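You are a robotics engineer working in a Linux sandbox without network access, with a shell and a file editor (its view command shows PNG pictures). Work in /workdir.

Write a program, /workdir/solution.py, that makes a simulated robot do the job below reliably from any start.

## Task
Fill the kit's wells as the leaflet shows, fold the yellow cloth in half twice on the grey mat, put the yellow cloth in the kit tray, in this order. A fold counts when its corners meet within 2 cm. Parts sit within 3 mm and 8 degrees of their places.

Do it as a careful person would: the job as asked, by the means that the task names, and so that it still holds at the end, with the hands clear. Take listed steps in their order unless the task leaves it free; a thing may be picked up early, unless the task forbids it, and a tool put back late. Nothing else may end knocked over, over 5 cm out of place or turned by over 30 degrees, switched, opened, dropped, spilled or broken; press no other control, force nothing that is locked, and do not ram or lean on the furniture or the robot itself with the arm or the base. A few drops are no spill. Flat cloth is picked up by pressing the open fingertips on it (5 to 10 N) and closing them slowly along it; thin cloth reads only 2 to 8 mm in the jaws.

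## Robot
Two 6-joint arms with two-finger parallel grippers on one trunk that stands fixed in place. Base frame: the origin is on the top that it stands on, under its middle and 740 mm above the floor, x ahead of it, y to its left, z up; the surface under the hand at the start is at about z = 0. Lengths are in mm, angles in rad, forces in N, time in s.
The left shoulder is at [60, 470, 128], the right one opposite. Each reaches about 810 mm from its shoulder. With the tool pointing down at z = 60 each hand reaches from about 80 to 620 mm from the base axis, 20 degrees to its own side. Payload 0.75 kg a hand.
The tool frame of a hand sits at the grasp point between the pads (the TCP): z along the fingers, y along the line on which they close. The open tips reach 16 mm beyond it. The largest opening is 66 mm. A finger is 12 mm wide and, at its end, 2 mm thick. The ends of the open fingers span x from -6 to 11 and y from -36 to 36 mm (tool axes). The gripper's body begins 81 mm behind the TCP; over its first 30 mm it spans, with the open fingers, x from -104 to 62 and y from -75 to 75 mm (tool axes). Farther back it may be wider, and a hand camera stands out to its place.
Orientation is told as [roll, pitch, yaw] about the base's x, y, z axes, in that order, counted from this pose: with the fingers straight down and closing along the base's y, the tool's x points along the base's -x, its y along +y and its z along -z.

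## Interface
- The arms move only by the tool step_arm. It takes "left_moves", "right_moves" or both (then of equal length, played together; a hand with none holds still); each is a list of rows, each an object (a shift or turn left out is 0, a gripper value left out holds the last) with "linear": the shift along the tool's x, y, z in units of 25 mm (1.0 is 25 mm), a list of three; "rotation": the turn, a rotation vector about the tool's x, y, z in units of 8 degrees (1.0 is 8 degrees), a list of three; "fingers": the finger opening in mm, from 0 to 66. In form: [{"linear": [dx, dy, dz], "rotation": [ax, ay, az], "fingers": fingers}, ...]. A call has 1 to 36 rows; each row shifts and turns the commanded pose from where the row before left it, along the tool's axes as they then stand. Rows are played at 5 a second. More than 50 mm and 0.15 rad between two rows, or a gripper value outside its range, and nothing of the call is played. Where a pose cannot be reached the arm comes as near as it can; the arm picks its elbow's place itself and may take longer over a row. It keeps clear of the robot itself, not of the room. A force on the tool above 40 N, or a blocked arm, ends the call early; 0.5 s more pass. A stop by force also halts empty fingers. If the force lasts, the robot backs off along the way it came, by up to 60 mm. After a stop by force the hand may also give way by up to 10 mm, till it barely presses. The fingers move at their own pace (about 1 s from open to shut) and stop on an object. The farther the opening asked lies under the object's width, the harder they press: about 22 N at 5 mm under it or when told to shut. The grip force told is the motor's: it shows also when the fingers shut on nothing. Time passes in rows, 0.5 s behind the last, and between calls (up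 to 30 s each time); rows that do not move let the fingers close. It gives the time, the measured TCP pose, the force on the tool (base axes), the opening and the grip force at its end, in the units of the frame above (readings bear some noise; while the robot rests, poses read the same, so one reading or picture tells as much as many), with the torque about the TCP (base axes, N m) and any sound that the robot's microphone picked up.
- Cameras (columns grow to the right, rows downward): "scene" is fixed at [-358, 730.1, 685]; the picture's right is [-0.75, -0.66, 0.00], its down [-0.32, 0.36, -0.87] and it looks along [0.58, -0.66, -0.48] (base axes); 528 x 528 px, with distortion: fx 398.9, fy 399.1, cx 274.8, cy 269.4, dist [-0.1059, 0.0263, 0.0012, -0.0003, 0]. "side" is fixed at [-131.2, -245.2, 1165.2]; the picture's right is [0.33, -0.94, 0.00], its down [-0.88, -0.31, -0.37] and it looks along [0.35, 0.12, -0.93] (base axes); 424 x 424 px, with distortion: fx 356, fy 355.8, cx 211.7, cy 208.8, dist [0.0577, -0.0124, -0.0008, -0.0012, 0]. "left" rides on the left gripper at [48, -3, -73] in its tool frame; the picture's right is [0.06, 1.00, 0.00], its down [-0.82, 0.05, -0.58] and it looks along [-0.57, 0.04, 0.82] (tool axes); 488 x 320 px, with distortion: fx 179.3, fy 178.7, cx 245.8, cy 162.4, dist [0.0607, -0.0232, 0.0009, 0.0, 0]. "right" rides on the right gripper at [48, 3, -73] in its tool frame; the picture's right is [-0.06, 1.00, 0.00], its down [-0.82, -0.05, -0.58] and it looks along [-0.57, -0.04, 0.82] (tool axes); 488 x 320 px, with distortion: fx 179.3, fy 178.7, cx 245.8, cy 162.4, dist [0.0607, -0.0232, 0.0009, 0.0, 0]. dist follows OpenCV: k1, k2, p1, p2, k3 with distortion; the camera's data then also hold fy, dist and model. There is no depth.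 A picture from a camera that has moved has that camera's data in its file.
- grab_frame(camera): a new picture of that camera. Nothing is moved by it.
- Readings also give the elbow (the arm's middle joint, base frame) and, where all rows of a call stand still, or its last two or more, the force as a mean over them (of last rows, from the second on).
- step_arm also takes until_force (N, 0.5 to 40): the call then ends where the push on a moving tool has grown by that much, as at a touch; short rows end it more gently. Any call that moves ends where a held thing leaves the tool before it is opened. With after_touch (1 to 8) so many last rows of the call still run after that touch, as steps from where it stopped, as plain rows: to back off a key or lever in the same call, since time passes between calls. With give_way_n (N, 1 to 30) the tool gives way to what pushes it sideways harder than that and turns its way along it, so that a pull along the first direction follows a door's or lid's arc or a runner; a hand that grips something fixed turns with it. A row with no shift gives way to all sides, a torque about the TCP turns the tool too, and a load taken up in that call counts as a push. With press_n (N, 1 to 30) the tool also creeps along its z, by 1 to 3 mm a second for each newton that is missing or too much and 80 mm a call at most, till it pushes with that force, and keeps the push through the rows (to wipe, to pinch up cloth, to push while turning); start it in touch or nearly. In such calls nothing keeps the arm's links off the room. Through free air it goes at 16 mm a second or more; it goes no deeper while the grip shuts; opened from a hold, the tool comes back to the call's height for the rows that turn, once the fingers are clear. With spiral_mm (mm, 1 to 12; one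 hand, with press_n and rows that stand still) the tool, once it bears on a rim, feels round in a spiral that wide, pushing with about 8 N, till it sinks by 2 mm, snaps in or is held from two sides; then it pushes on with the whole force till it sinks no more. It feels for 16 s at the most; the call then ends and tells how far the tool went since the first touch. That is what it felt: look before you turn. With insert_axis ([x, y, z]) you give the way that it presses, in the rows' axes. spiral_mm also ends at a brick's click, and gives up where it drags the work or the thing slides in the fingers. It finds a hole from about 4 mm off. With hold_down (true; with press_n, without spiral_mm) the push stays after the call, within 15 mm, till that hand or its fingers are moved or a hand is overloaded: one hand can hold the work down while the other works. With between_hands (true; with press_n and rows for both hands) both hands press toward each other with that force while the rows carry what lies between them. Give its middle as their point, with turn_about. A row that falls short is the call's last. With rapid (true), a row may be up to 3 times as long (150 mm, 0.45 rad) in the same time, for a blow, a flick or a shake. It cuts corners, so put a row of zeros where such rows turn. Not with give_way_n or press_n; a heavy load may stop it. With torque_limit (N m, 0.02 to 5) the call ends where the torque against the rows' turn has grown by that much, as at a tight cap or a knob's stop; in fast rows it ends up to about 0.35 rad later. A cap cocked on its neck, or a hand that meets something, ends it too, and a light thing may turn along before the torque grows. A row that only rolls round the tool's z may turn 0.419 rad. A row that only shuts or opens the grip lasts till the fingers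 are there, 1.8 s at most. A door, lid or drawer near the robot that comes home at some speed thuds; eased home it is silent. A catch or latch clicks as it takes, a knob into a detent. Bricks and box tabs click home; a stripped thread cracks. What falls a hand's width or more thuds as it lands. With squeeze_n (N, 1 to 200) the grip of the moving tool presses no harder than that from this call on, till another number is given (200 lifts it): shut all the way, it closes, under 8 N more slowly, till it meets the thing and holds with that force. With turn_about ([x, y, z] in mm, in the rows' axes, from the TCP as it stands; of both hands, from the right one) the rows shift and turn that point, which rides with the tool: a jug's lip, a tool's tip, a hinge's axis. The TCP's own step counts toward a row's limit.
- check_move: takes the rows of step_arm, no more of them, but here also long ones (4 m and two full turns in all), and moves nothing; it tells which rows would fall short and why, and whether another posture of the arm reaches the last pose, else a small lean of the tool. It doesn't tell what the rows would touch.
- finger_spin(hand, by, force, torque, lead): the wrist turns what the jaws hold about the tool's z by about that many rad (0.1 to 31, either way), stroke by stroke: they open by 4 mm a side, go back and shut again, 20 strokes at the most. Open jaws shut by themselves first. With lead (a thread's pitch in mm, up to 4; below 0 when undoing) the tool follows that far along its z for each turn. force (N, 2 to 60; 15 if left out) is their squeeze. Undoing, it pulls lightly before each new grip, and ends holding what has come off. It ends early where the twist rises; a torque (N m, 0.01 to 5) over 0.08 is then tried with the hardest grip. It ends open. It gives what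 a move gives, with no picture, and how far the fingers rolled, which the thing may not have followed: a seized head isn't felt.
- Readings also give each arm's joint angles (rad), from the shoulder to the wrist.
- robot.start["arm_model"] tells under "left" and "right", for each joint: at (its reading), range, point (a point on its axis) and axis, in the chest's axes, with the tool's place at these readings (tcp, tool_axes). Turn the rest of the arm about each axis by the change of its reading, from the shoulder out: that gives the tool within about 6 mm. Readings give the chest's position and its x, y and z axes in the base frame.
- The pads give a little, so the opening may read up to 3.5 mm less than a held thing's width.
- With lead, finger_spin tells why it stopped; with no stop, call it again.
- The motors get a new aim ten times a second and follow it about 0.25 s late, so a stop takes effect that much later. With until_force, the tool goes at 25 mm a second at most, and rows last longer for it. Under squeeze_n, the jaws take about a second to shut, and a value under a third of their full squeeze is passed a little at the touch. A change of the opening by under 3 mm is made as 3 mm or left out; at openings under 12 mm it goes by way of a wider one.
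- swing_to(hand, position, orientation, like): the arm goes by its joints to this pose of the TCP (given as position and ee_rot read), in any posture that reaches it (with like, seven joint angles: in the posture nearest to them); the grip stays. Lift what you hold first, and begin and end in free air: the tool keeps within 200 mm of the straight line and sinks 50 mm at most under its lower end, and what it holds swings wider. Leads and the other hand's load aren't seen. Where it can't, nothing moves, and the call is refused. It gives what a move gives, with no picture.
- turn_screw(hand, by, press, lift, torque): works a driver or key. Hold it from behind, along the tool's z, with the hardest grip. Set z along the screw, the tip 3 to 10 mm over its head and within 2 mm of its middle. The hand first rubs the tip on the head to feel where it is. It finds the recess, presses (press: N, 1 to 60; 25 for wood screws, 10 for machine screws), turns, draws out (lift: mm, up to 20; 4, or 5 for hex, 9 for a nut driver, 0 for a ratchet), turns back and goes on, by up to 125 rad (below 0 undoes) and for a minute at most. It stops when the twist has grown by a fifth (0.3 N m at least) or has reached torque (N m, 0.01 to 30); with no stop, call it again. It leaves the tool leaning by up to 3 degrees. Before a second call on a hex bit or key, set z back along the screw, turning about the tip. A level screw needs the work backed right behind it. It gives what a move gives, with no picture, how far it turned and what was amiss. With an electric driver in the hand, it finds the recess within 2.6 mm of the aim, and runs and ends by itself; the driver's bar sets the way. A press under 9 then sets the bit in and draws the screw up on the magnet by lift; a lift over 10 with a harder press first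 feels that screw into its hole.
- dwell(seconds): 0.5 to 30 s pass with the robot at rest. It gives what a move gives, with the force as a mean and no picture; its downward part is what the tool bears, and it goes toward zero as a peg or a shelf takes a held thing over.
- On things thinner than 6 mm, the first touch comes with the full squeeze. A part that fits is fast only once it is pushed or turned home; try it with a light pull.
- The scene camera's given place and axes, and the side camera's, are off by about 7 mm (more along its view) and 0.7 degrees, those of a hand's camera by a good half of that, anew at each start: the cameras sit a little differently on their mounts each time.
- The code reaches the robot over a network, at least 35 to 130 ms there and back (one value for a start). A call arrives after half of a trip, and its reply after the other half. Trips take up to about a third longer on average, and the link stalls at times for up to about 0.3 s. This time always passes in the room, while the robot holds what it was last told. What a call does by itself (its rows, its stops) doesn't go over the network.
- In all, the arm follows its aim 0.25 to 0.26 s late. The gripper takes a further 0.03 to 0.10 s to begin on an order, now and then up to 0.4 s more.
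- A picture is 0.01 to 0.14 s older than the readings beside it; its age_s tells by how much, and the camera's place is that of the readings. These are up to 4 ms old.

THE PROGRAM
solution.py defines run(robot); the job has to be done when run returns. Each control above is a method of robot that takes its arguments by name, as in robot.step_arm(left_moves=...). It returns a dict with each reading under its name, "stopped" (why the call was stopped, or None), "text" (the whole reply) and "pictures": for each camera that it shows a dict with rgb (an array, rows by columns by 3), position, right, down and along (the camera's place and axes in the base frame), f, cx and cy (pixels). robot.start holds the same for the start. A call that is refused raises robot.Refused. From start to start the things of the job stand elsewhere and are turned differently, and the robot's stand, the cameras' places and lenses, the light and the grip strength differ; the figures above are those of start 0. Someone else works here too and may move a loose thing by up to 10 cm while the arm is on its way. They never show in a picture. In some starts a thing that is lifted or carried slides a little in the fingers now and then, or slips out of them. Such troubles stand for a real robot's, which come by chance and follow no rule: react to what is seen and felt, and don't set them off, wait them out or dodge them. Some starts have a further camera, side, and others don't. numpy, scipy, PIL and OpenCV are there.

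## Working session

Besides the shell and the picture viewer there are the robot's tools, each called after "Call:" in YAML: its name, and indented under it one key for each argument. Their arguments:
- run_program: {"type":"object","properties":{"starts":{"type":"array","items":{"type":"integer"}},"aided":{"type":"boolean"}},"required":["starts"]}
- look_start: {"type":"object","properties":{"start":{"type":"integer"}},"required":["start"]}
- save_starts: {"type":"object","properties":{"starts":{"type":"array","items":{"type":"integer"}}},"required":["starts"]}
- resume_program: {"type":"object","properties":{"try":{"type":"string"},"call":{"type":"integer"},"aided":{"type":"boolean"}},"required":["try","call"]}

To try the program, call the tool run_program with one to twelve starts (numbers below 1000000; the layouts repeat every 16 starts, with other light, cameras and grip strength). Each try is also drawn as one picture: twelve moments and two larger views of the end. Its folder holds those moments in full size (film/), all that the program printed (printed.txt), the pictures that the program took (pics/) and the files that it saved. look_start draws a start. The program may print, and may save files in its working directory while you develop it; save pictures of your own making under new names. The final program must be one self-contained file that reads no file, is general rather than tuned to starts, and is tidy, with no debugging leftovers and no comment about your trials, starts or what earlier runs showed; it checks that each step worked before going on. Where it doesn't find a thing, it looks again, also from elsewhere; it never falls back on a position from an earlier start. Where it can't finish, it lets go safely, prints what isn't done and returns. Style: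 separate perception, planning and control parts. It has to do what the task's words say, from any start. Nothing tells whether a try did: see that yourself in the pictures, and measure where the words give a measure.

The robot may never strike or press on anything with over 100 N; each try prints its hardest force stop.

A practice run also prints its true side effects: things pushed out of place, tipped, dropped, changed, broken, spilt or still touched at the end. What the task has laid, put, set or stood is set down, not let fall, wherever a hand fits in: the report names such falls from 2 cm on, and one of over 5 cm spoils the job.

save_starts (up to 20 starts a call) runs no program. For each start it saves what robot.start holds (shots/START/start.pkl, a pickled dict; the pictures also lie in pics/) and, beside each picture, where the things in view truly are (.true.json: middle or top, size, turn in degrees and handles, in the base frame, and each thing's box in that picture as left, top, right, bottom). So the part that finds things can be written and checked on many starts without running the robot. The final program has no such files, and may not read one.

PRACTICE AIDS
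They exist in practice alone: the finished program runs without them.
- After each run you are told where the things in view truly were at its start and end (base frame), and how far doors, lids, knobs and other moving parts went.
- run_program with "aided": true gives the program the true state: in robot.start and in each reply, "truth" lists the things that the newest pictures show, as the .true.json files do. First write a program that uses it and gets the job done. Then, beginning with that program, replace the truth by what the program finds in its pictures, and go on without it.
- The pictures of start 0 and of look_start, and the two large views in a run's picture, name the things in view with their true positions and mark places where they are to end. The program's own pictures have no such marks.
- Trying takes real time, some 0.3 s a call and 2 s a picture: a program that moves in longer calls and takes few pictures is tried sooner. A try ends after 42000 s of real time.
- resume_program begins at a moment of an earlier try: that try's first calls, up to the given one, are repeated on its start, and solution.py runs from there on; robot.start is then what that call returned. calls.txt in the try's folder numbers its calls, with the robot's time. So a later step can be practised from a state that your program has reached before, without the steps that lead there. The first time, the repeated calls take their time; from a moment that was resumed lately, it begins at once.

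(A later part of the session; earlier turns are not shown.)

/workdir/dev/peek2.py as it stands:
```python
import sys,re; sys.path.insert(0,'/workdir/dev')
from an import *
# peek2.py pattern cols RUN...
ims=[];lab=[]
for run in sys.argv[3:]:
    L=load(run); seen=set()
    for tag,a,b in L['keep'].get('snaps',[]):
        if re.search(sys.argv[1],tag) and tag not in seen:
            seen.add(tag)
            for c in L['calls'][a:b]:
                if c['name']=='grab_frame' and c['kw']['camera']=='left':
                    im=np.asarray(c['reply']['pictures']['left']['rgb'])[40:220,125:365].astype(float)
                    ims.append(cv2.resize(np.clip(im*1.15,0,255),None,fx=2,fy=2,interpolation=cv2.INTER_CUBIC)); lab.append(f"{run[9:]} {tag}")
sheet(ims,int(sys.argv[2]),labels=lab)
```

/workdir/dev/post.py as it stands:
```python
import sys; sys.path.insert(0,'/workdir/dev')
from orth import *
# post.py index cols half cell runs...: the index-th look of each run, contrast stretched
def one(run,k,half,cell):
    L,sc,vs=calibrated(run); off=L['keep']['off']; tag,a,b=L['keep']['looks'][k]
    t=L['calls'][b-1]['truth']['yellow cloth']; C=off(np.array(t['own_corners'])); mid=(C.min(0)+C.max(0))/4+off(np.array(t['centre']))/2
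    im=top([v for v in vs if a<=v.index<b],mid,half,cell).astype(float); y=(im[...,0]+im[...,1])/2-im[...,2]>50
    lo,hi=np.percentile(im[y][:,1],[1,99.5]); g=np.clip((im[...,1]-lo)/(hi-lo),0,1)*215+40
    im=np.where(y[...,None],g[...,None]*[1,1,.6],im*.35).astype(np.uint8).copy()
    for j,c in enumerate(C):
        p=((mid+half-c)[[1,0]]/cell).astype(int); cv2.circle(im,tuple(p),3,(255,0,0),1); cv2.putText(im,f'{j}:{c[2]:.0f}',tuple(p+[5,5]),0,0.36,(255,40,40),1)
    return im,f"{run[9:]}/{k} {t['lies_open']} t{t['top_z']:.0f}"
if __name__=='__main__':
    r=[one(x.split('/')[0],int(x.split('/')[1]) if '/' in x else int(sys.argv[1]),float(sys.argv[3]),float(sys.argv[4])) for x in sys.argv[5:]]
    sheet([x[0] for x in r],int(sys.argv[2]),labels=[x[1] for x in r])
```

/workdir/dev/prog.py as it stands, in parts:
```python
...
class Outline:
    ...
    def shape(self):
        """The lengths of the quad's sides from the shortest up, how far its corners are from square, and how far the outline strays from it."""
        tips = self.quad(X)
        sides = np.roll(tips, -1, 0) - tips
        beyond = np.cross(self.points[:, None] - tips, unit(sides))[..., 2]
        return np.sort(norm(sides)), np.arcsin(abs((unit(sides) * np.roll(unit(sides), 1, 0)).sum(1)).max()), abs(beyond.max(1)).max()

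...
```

```bash
cd /workdir && R="$(for s in 140 141 142 143 144 146 147 148 149 150; do echo 039_start$s; done)"; python3 dev/post.py -2 5 135 0.9 $R && cp /tmp/s.png /tmp/s1.png && python3 dev/post.py -1 5 135 0.9 $R && cp /tmp/s.png /tmp/s2.png && python3 -c "
import cv2,numpy as np
a=[cv2.imread(f'/tmp/s{i}.png') for i in (1,2)]; w=max(x.shape[1] for x in a)
cv2.imwrite('/tmp/s.png',np.vstack([np.pad(x,((0,0),(0,w-x.shape[1]),(0,0))) for x in a]))"
```

```text
(no output)
```

View /tmp/s.png

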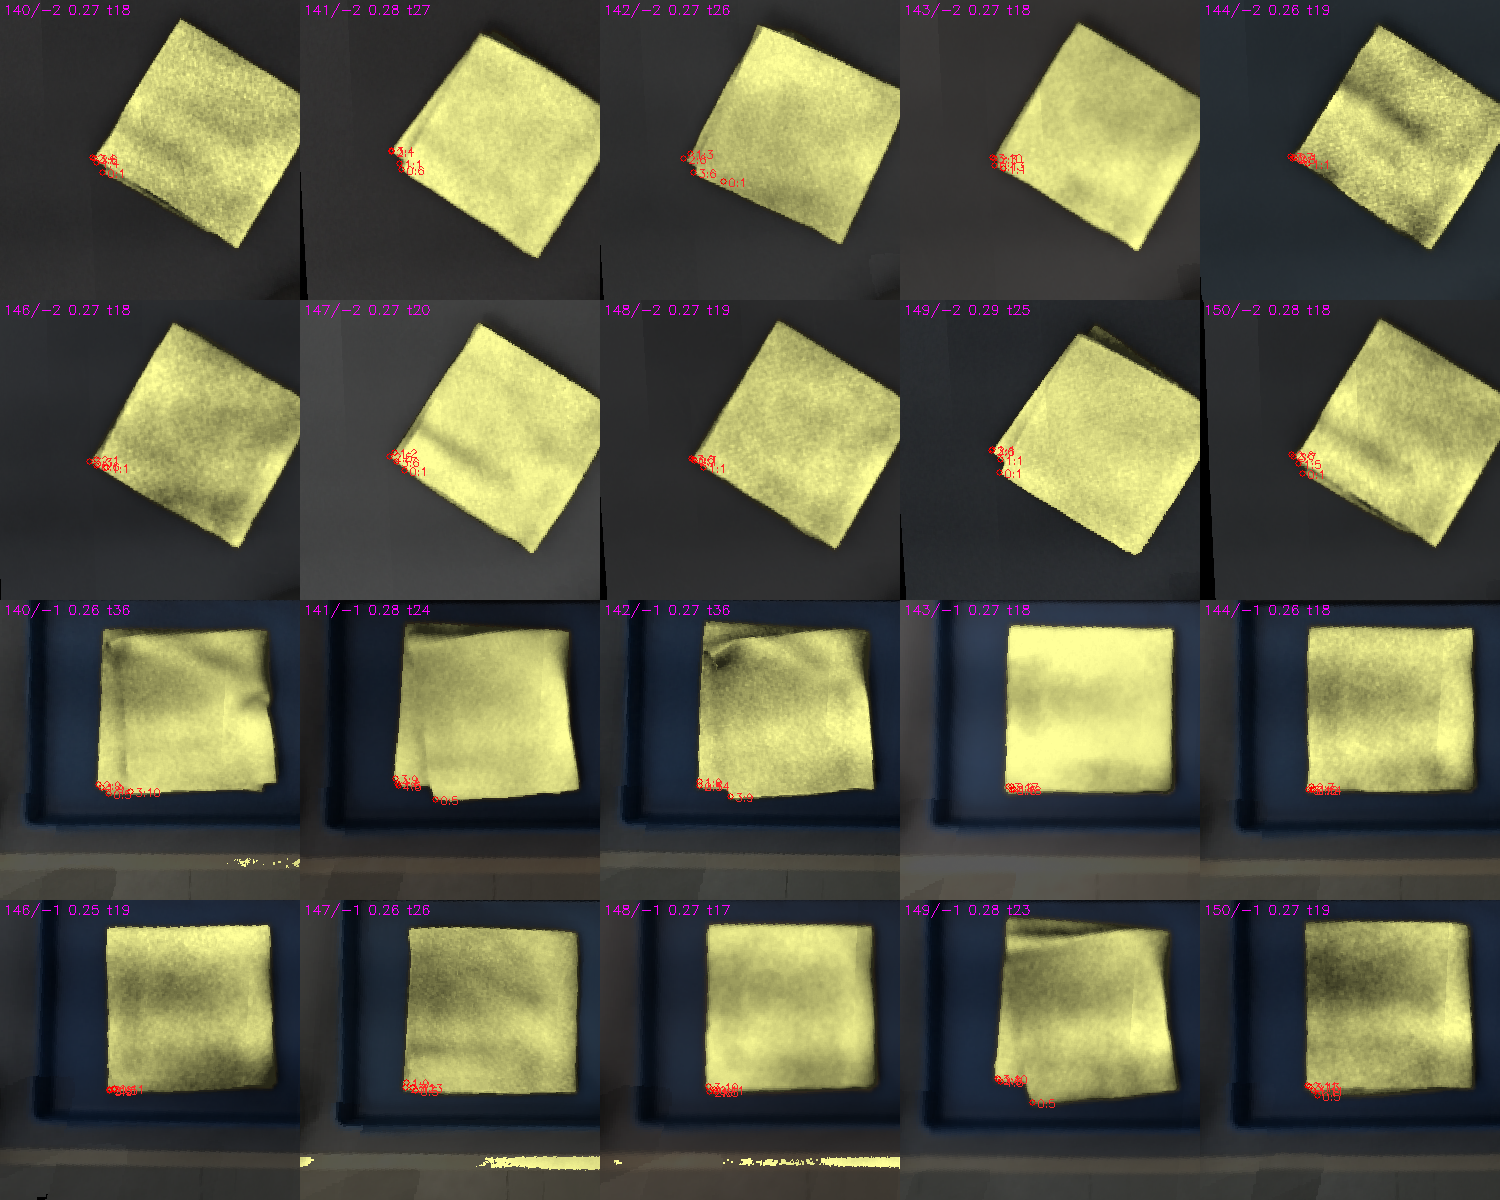

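```bash
cd /workdir && python3 dev/peek2.py 'down|pinch' 4 039_start141 039_start145 039_start149 039_start142 039_start140 039_start144 039_start146 039_start150
```

```text
(no output)
```

View /tmp/s.png

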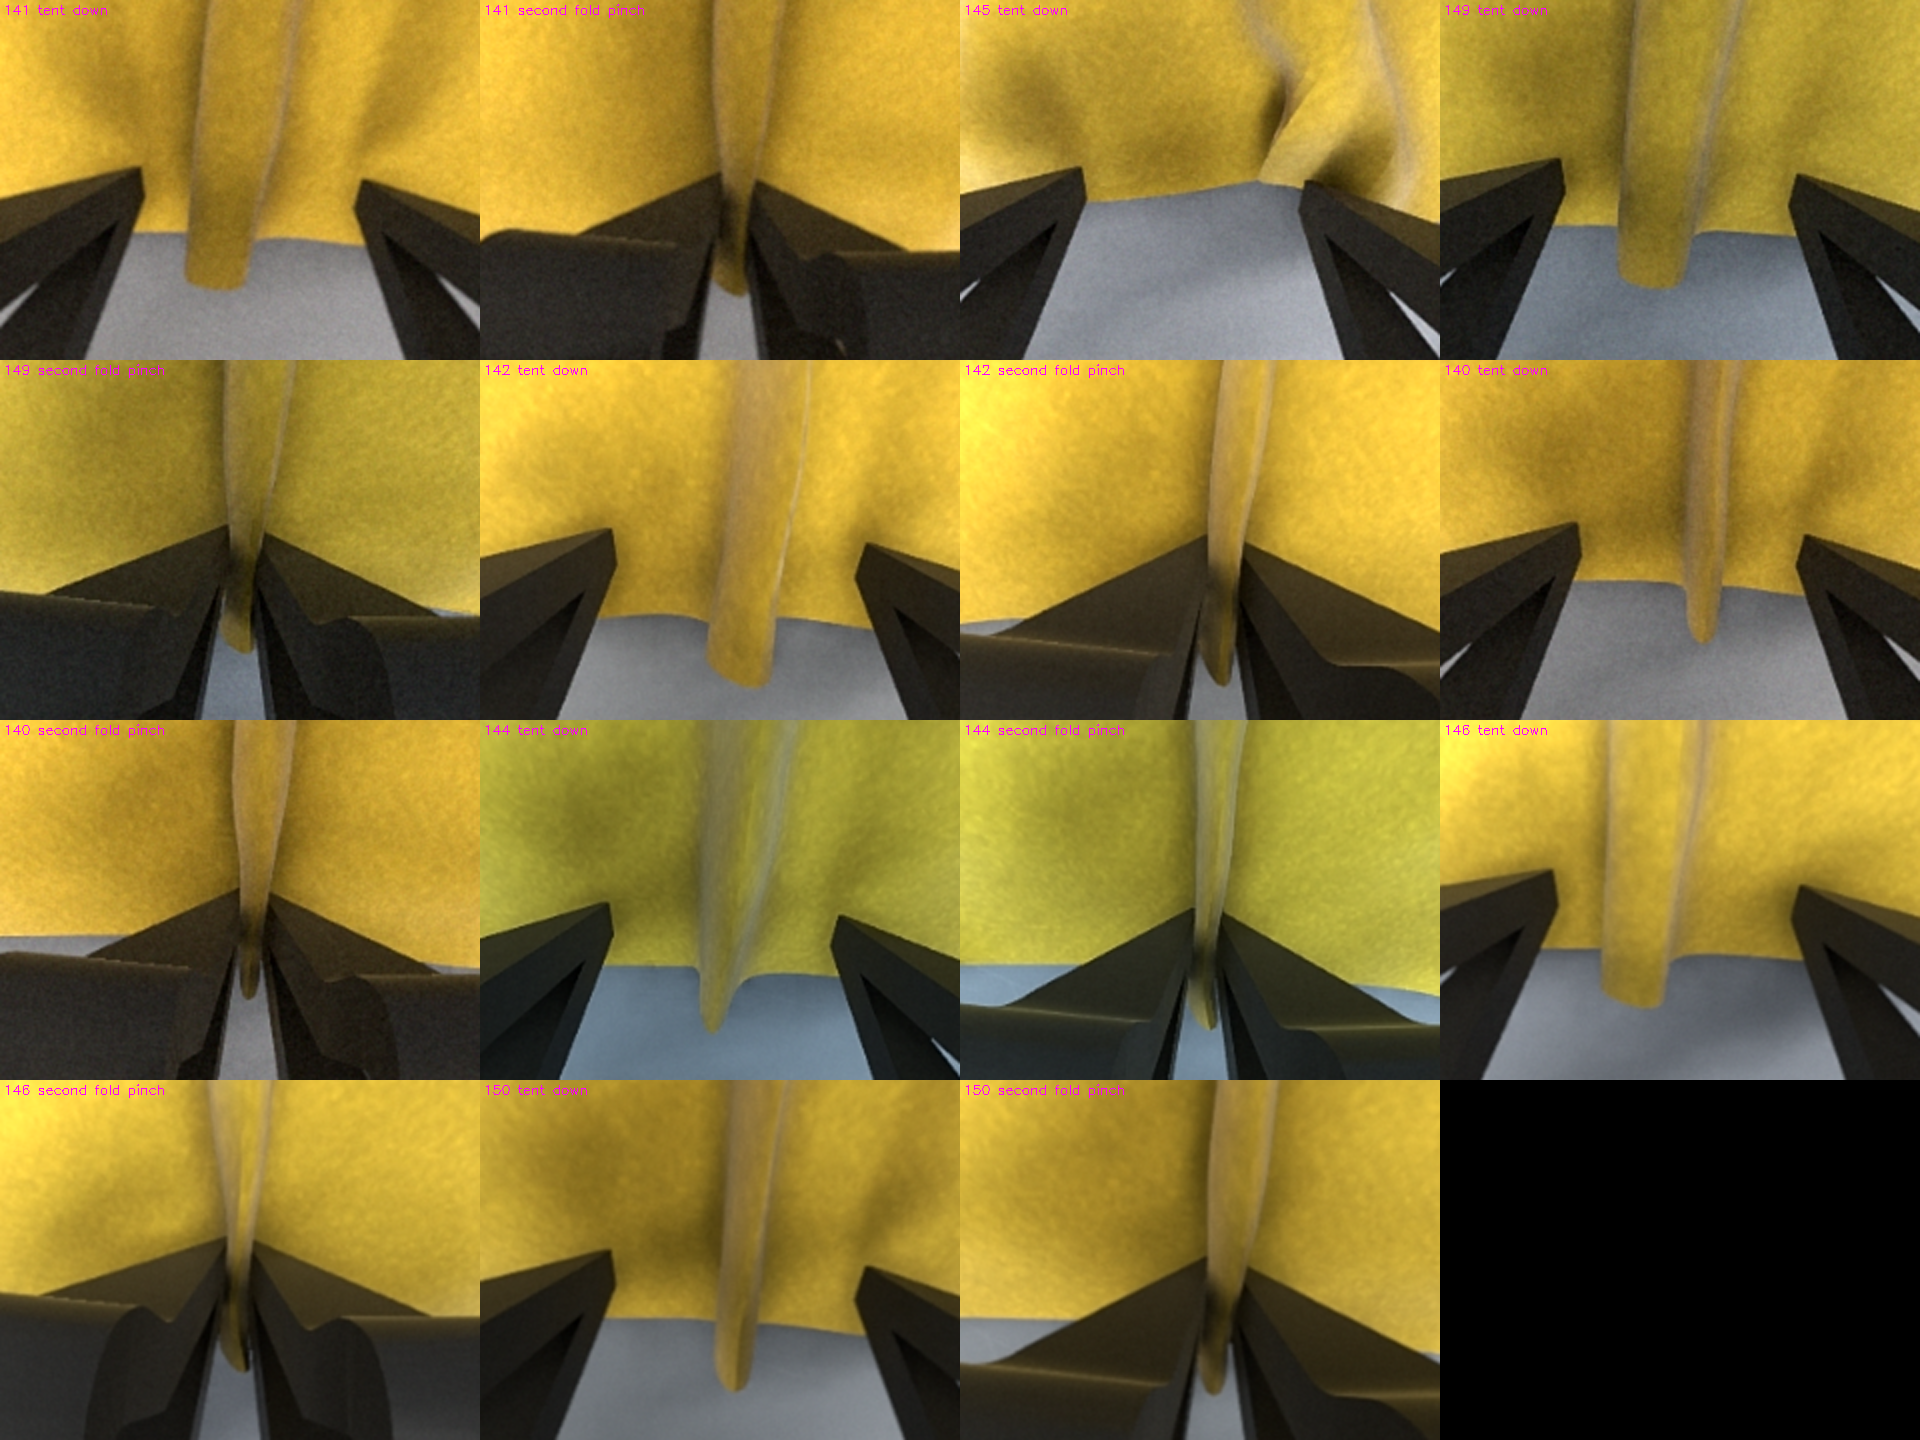

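```bash
cd /workdir && wc -l src/*.py
```

```text
   254 src/10_geometry.py
    55 src/20_parts.py
   222 src/30_views.py
   196 src/35_scene.py
   133 src/40_find_parts.py
   159 src/45_find_cloth.py
   225 src/50_paths.py
   410 src/55_cloth_plans.py
   267 src/60_control.py
   124 src/65_grips.py
    49 src/80_job.py
   168 src/82_kit.py
   102 src/84_cloth.py
  2364 total
```

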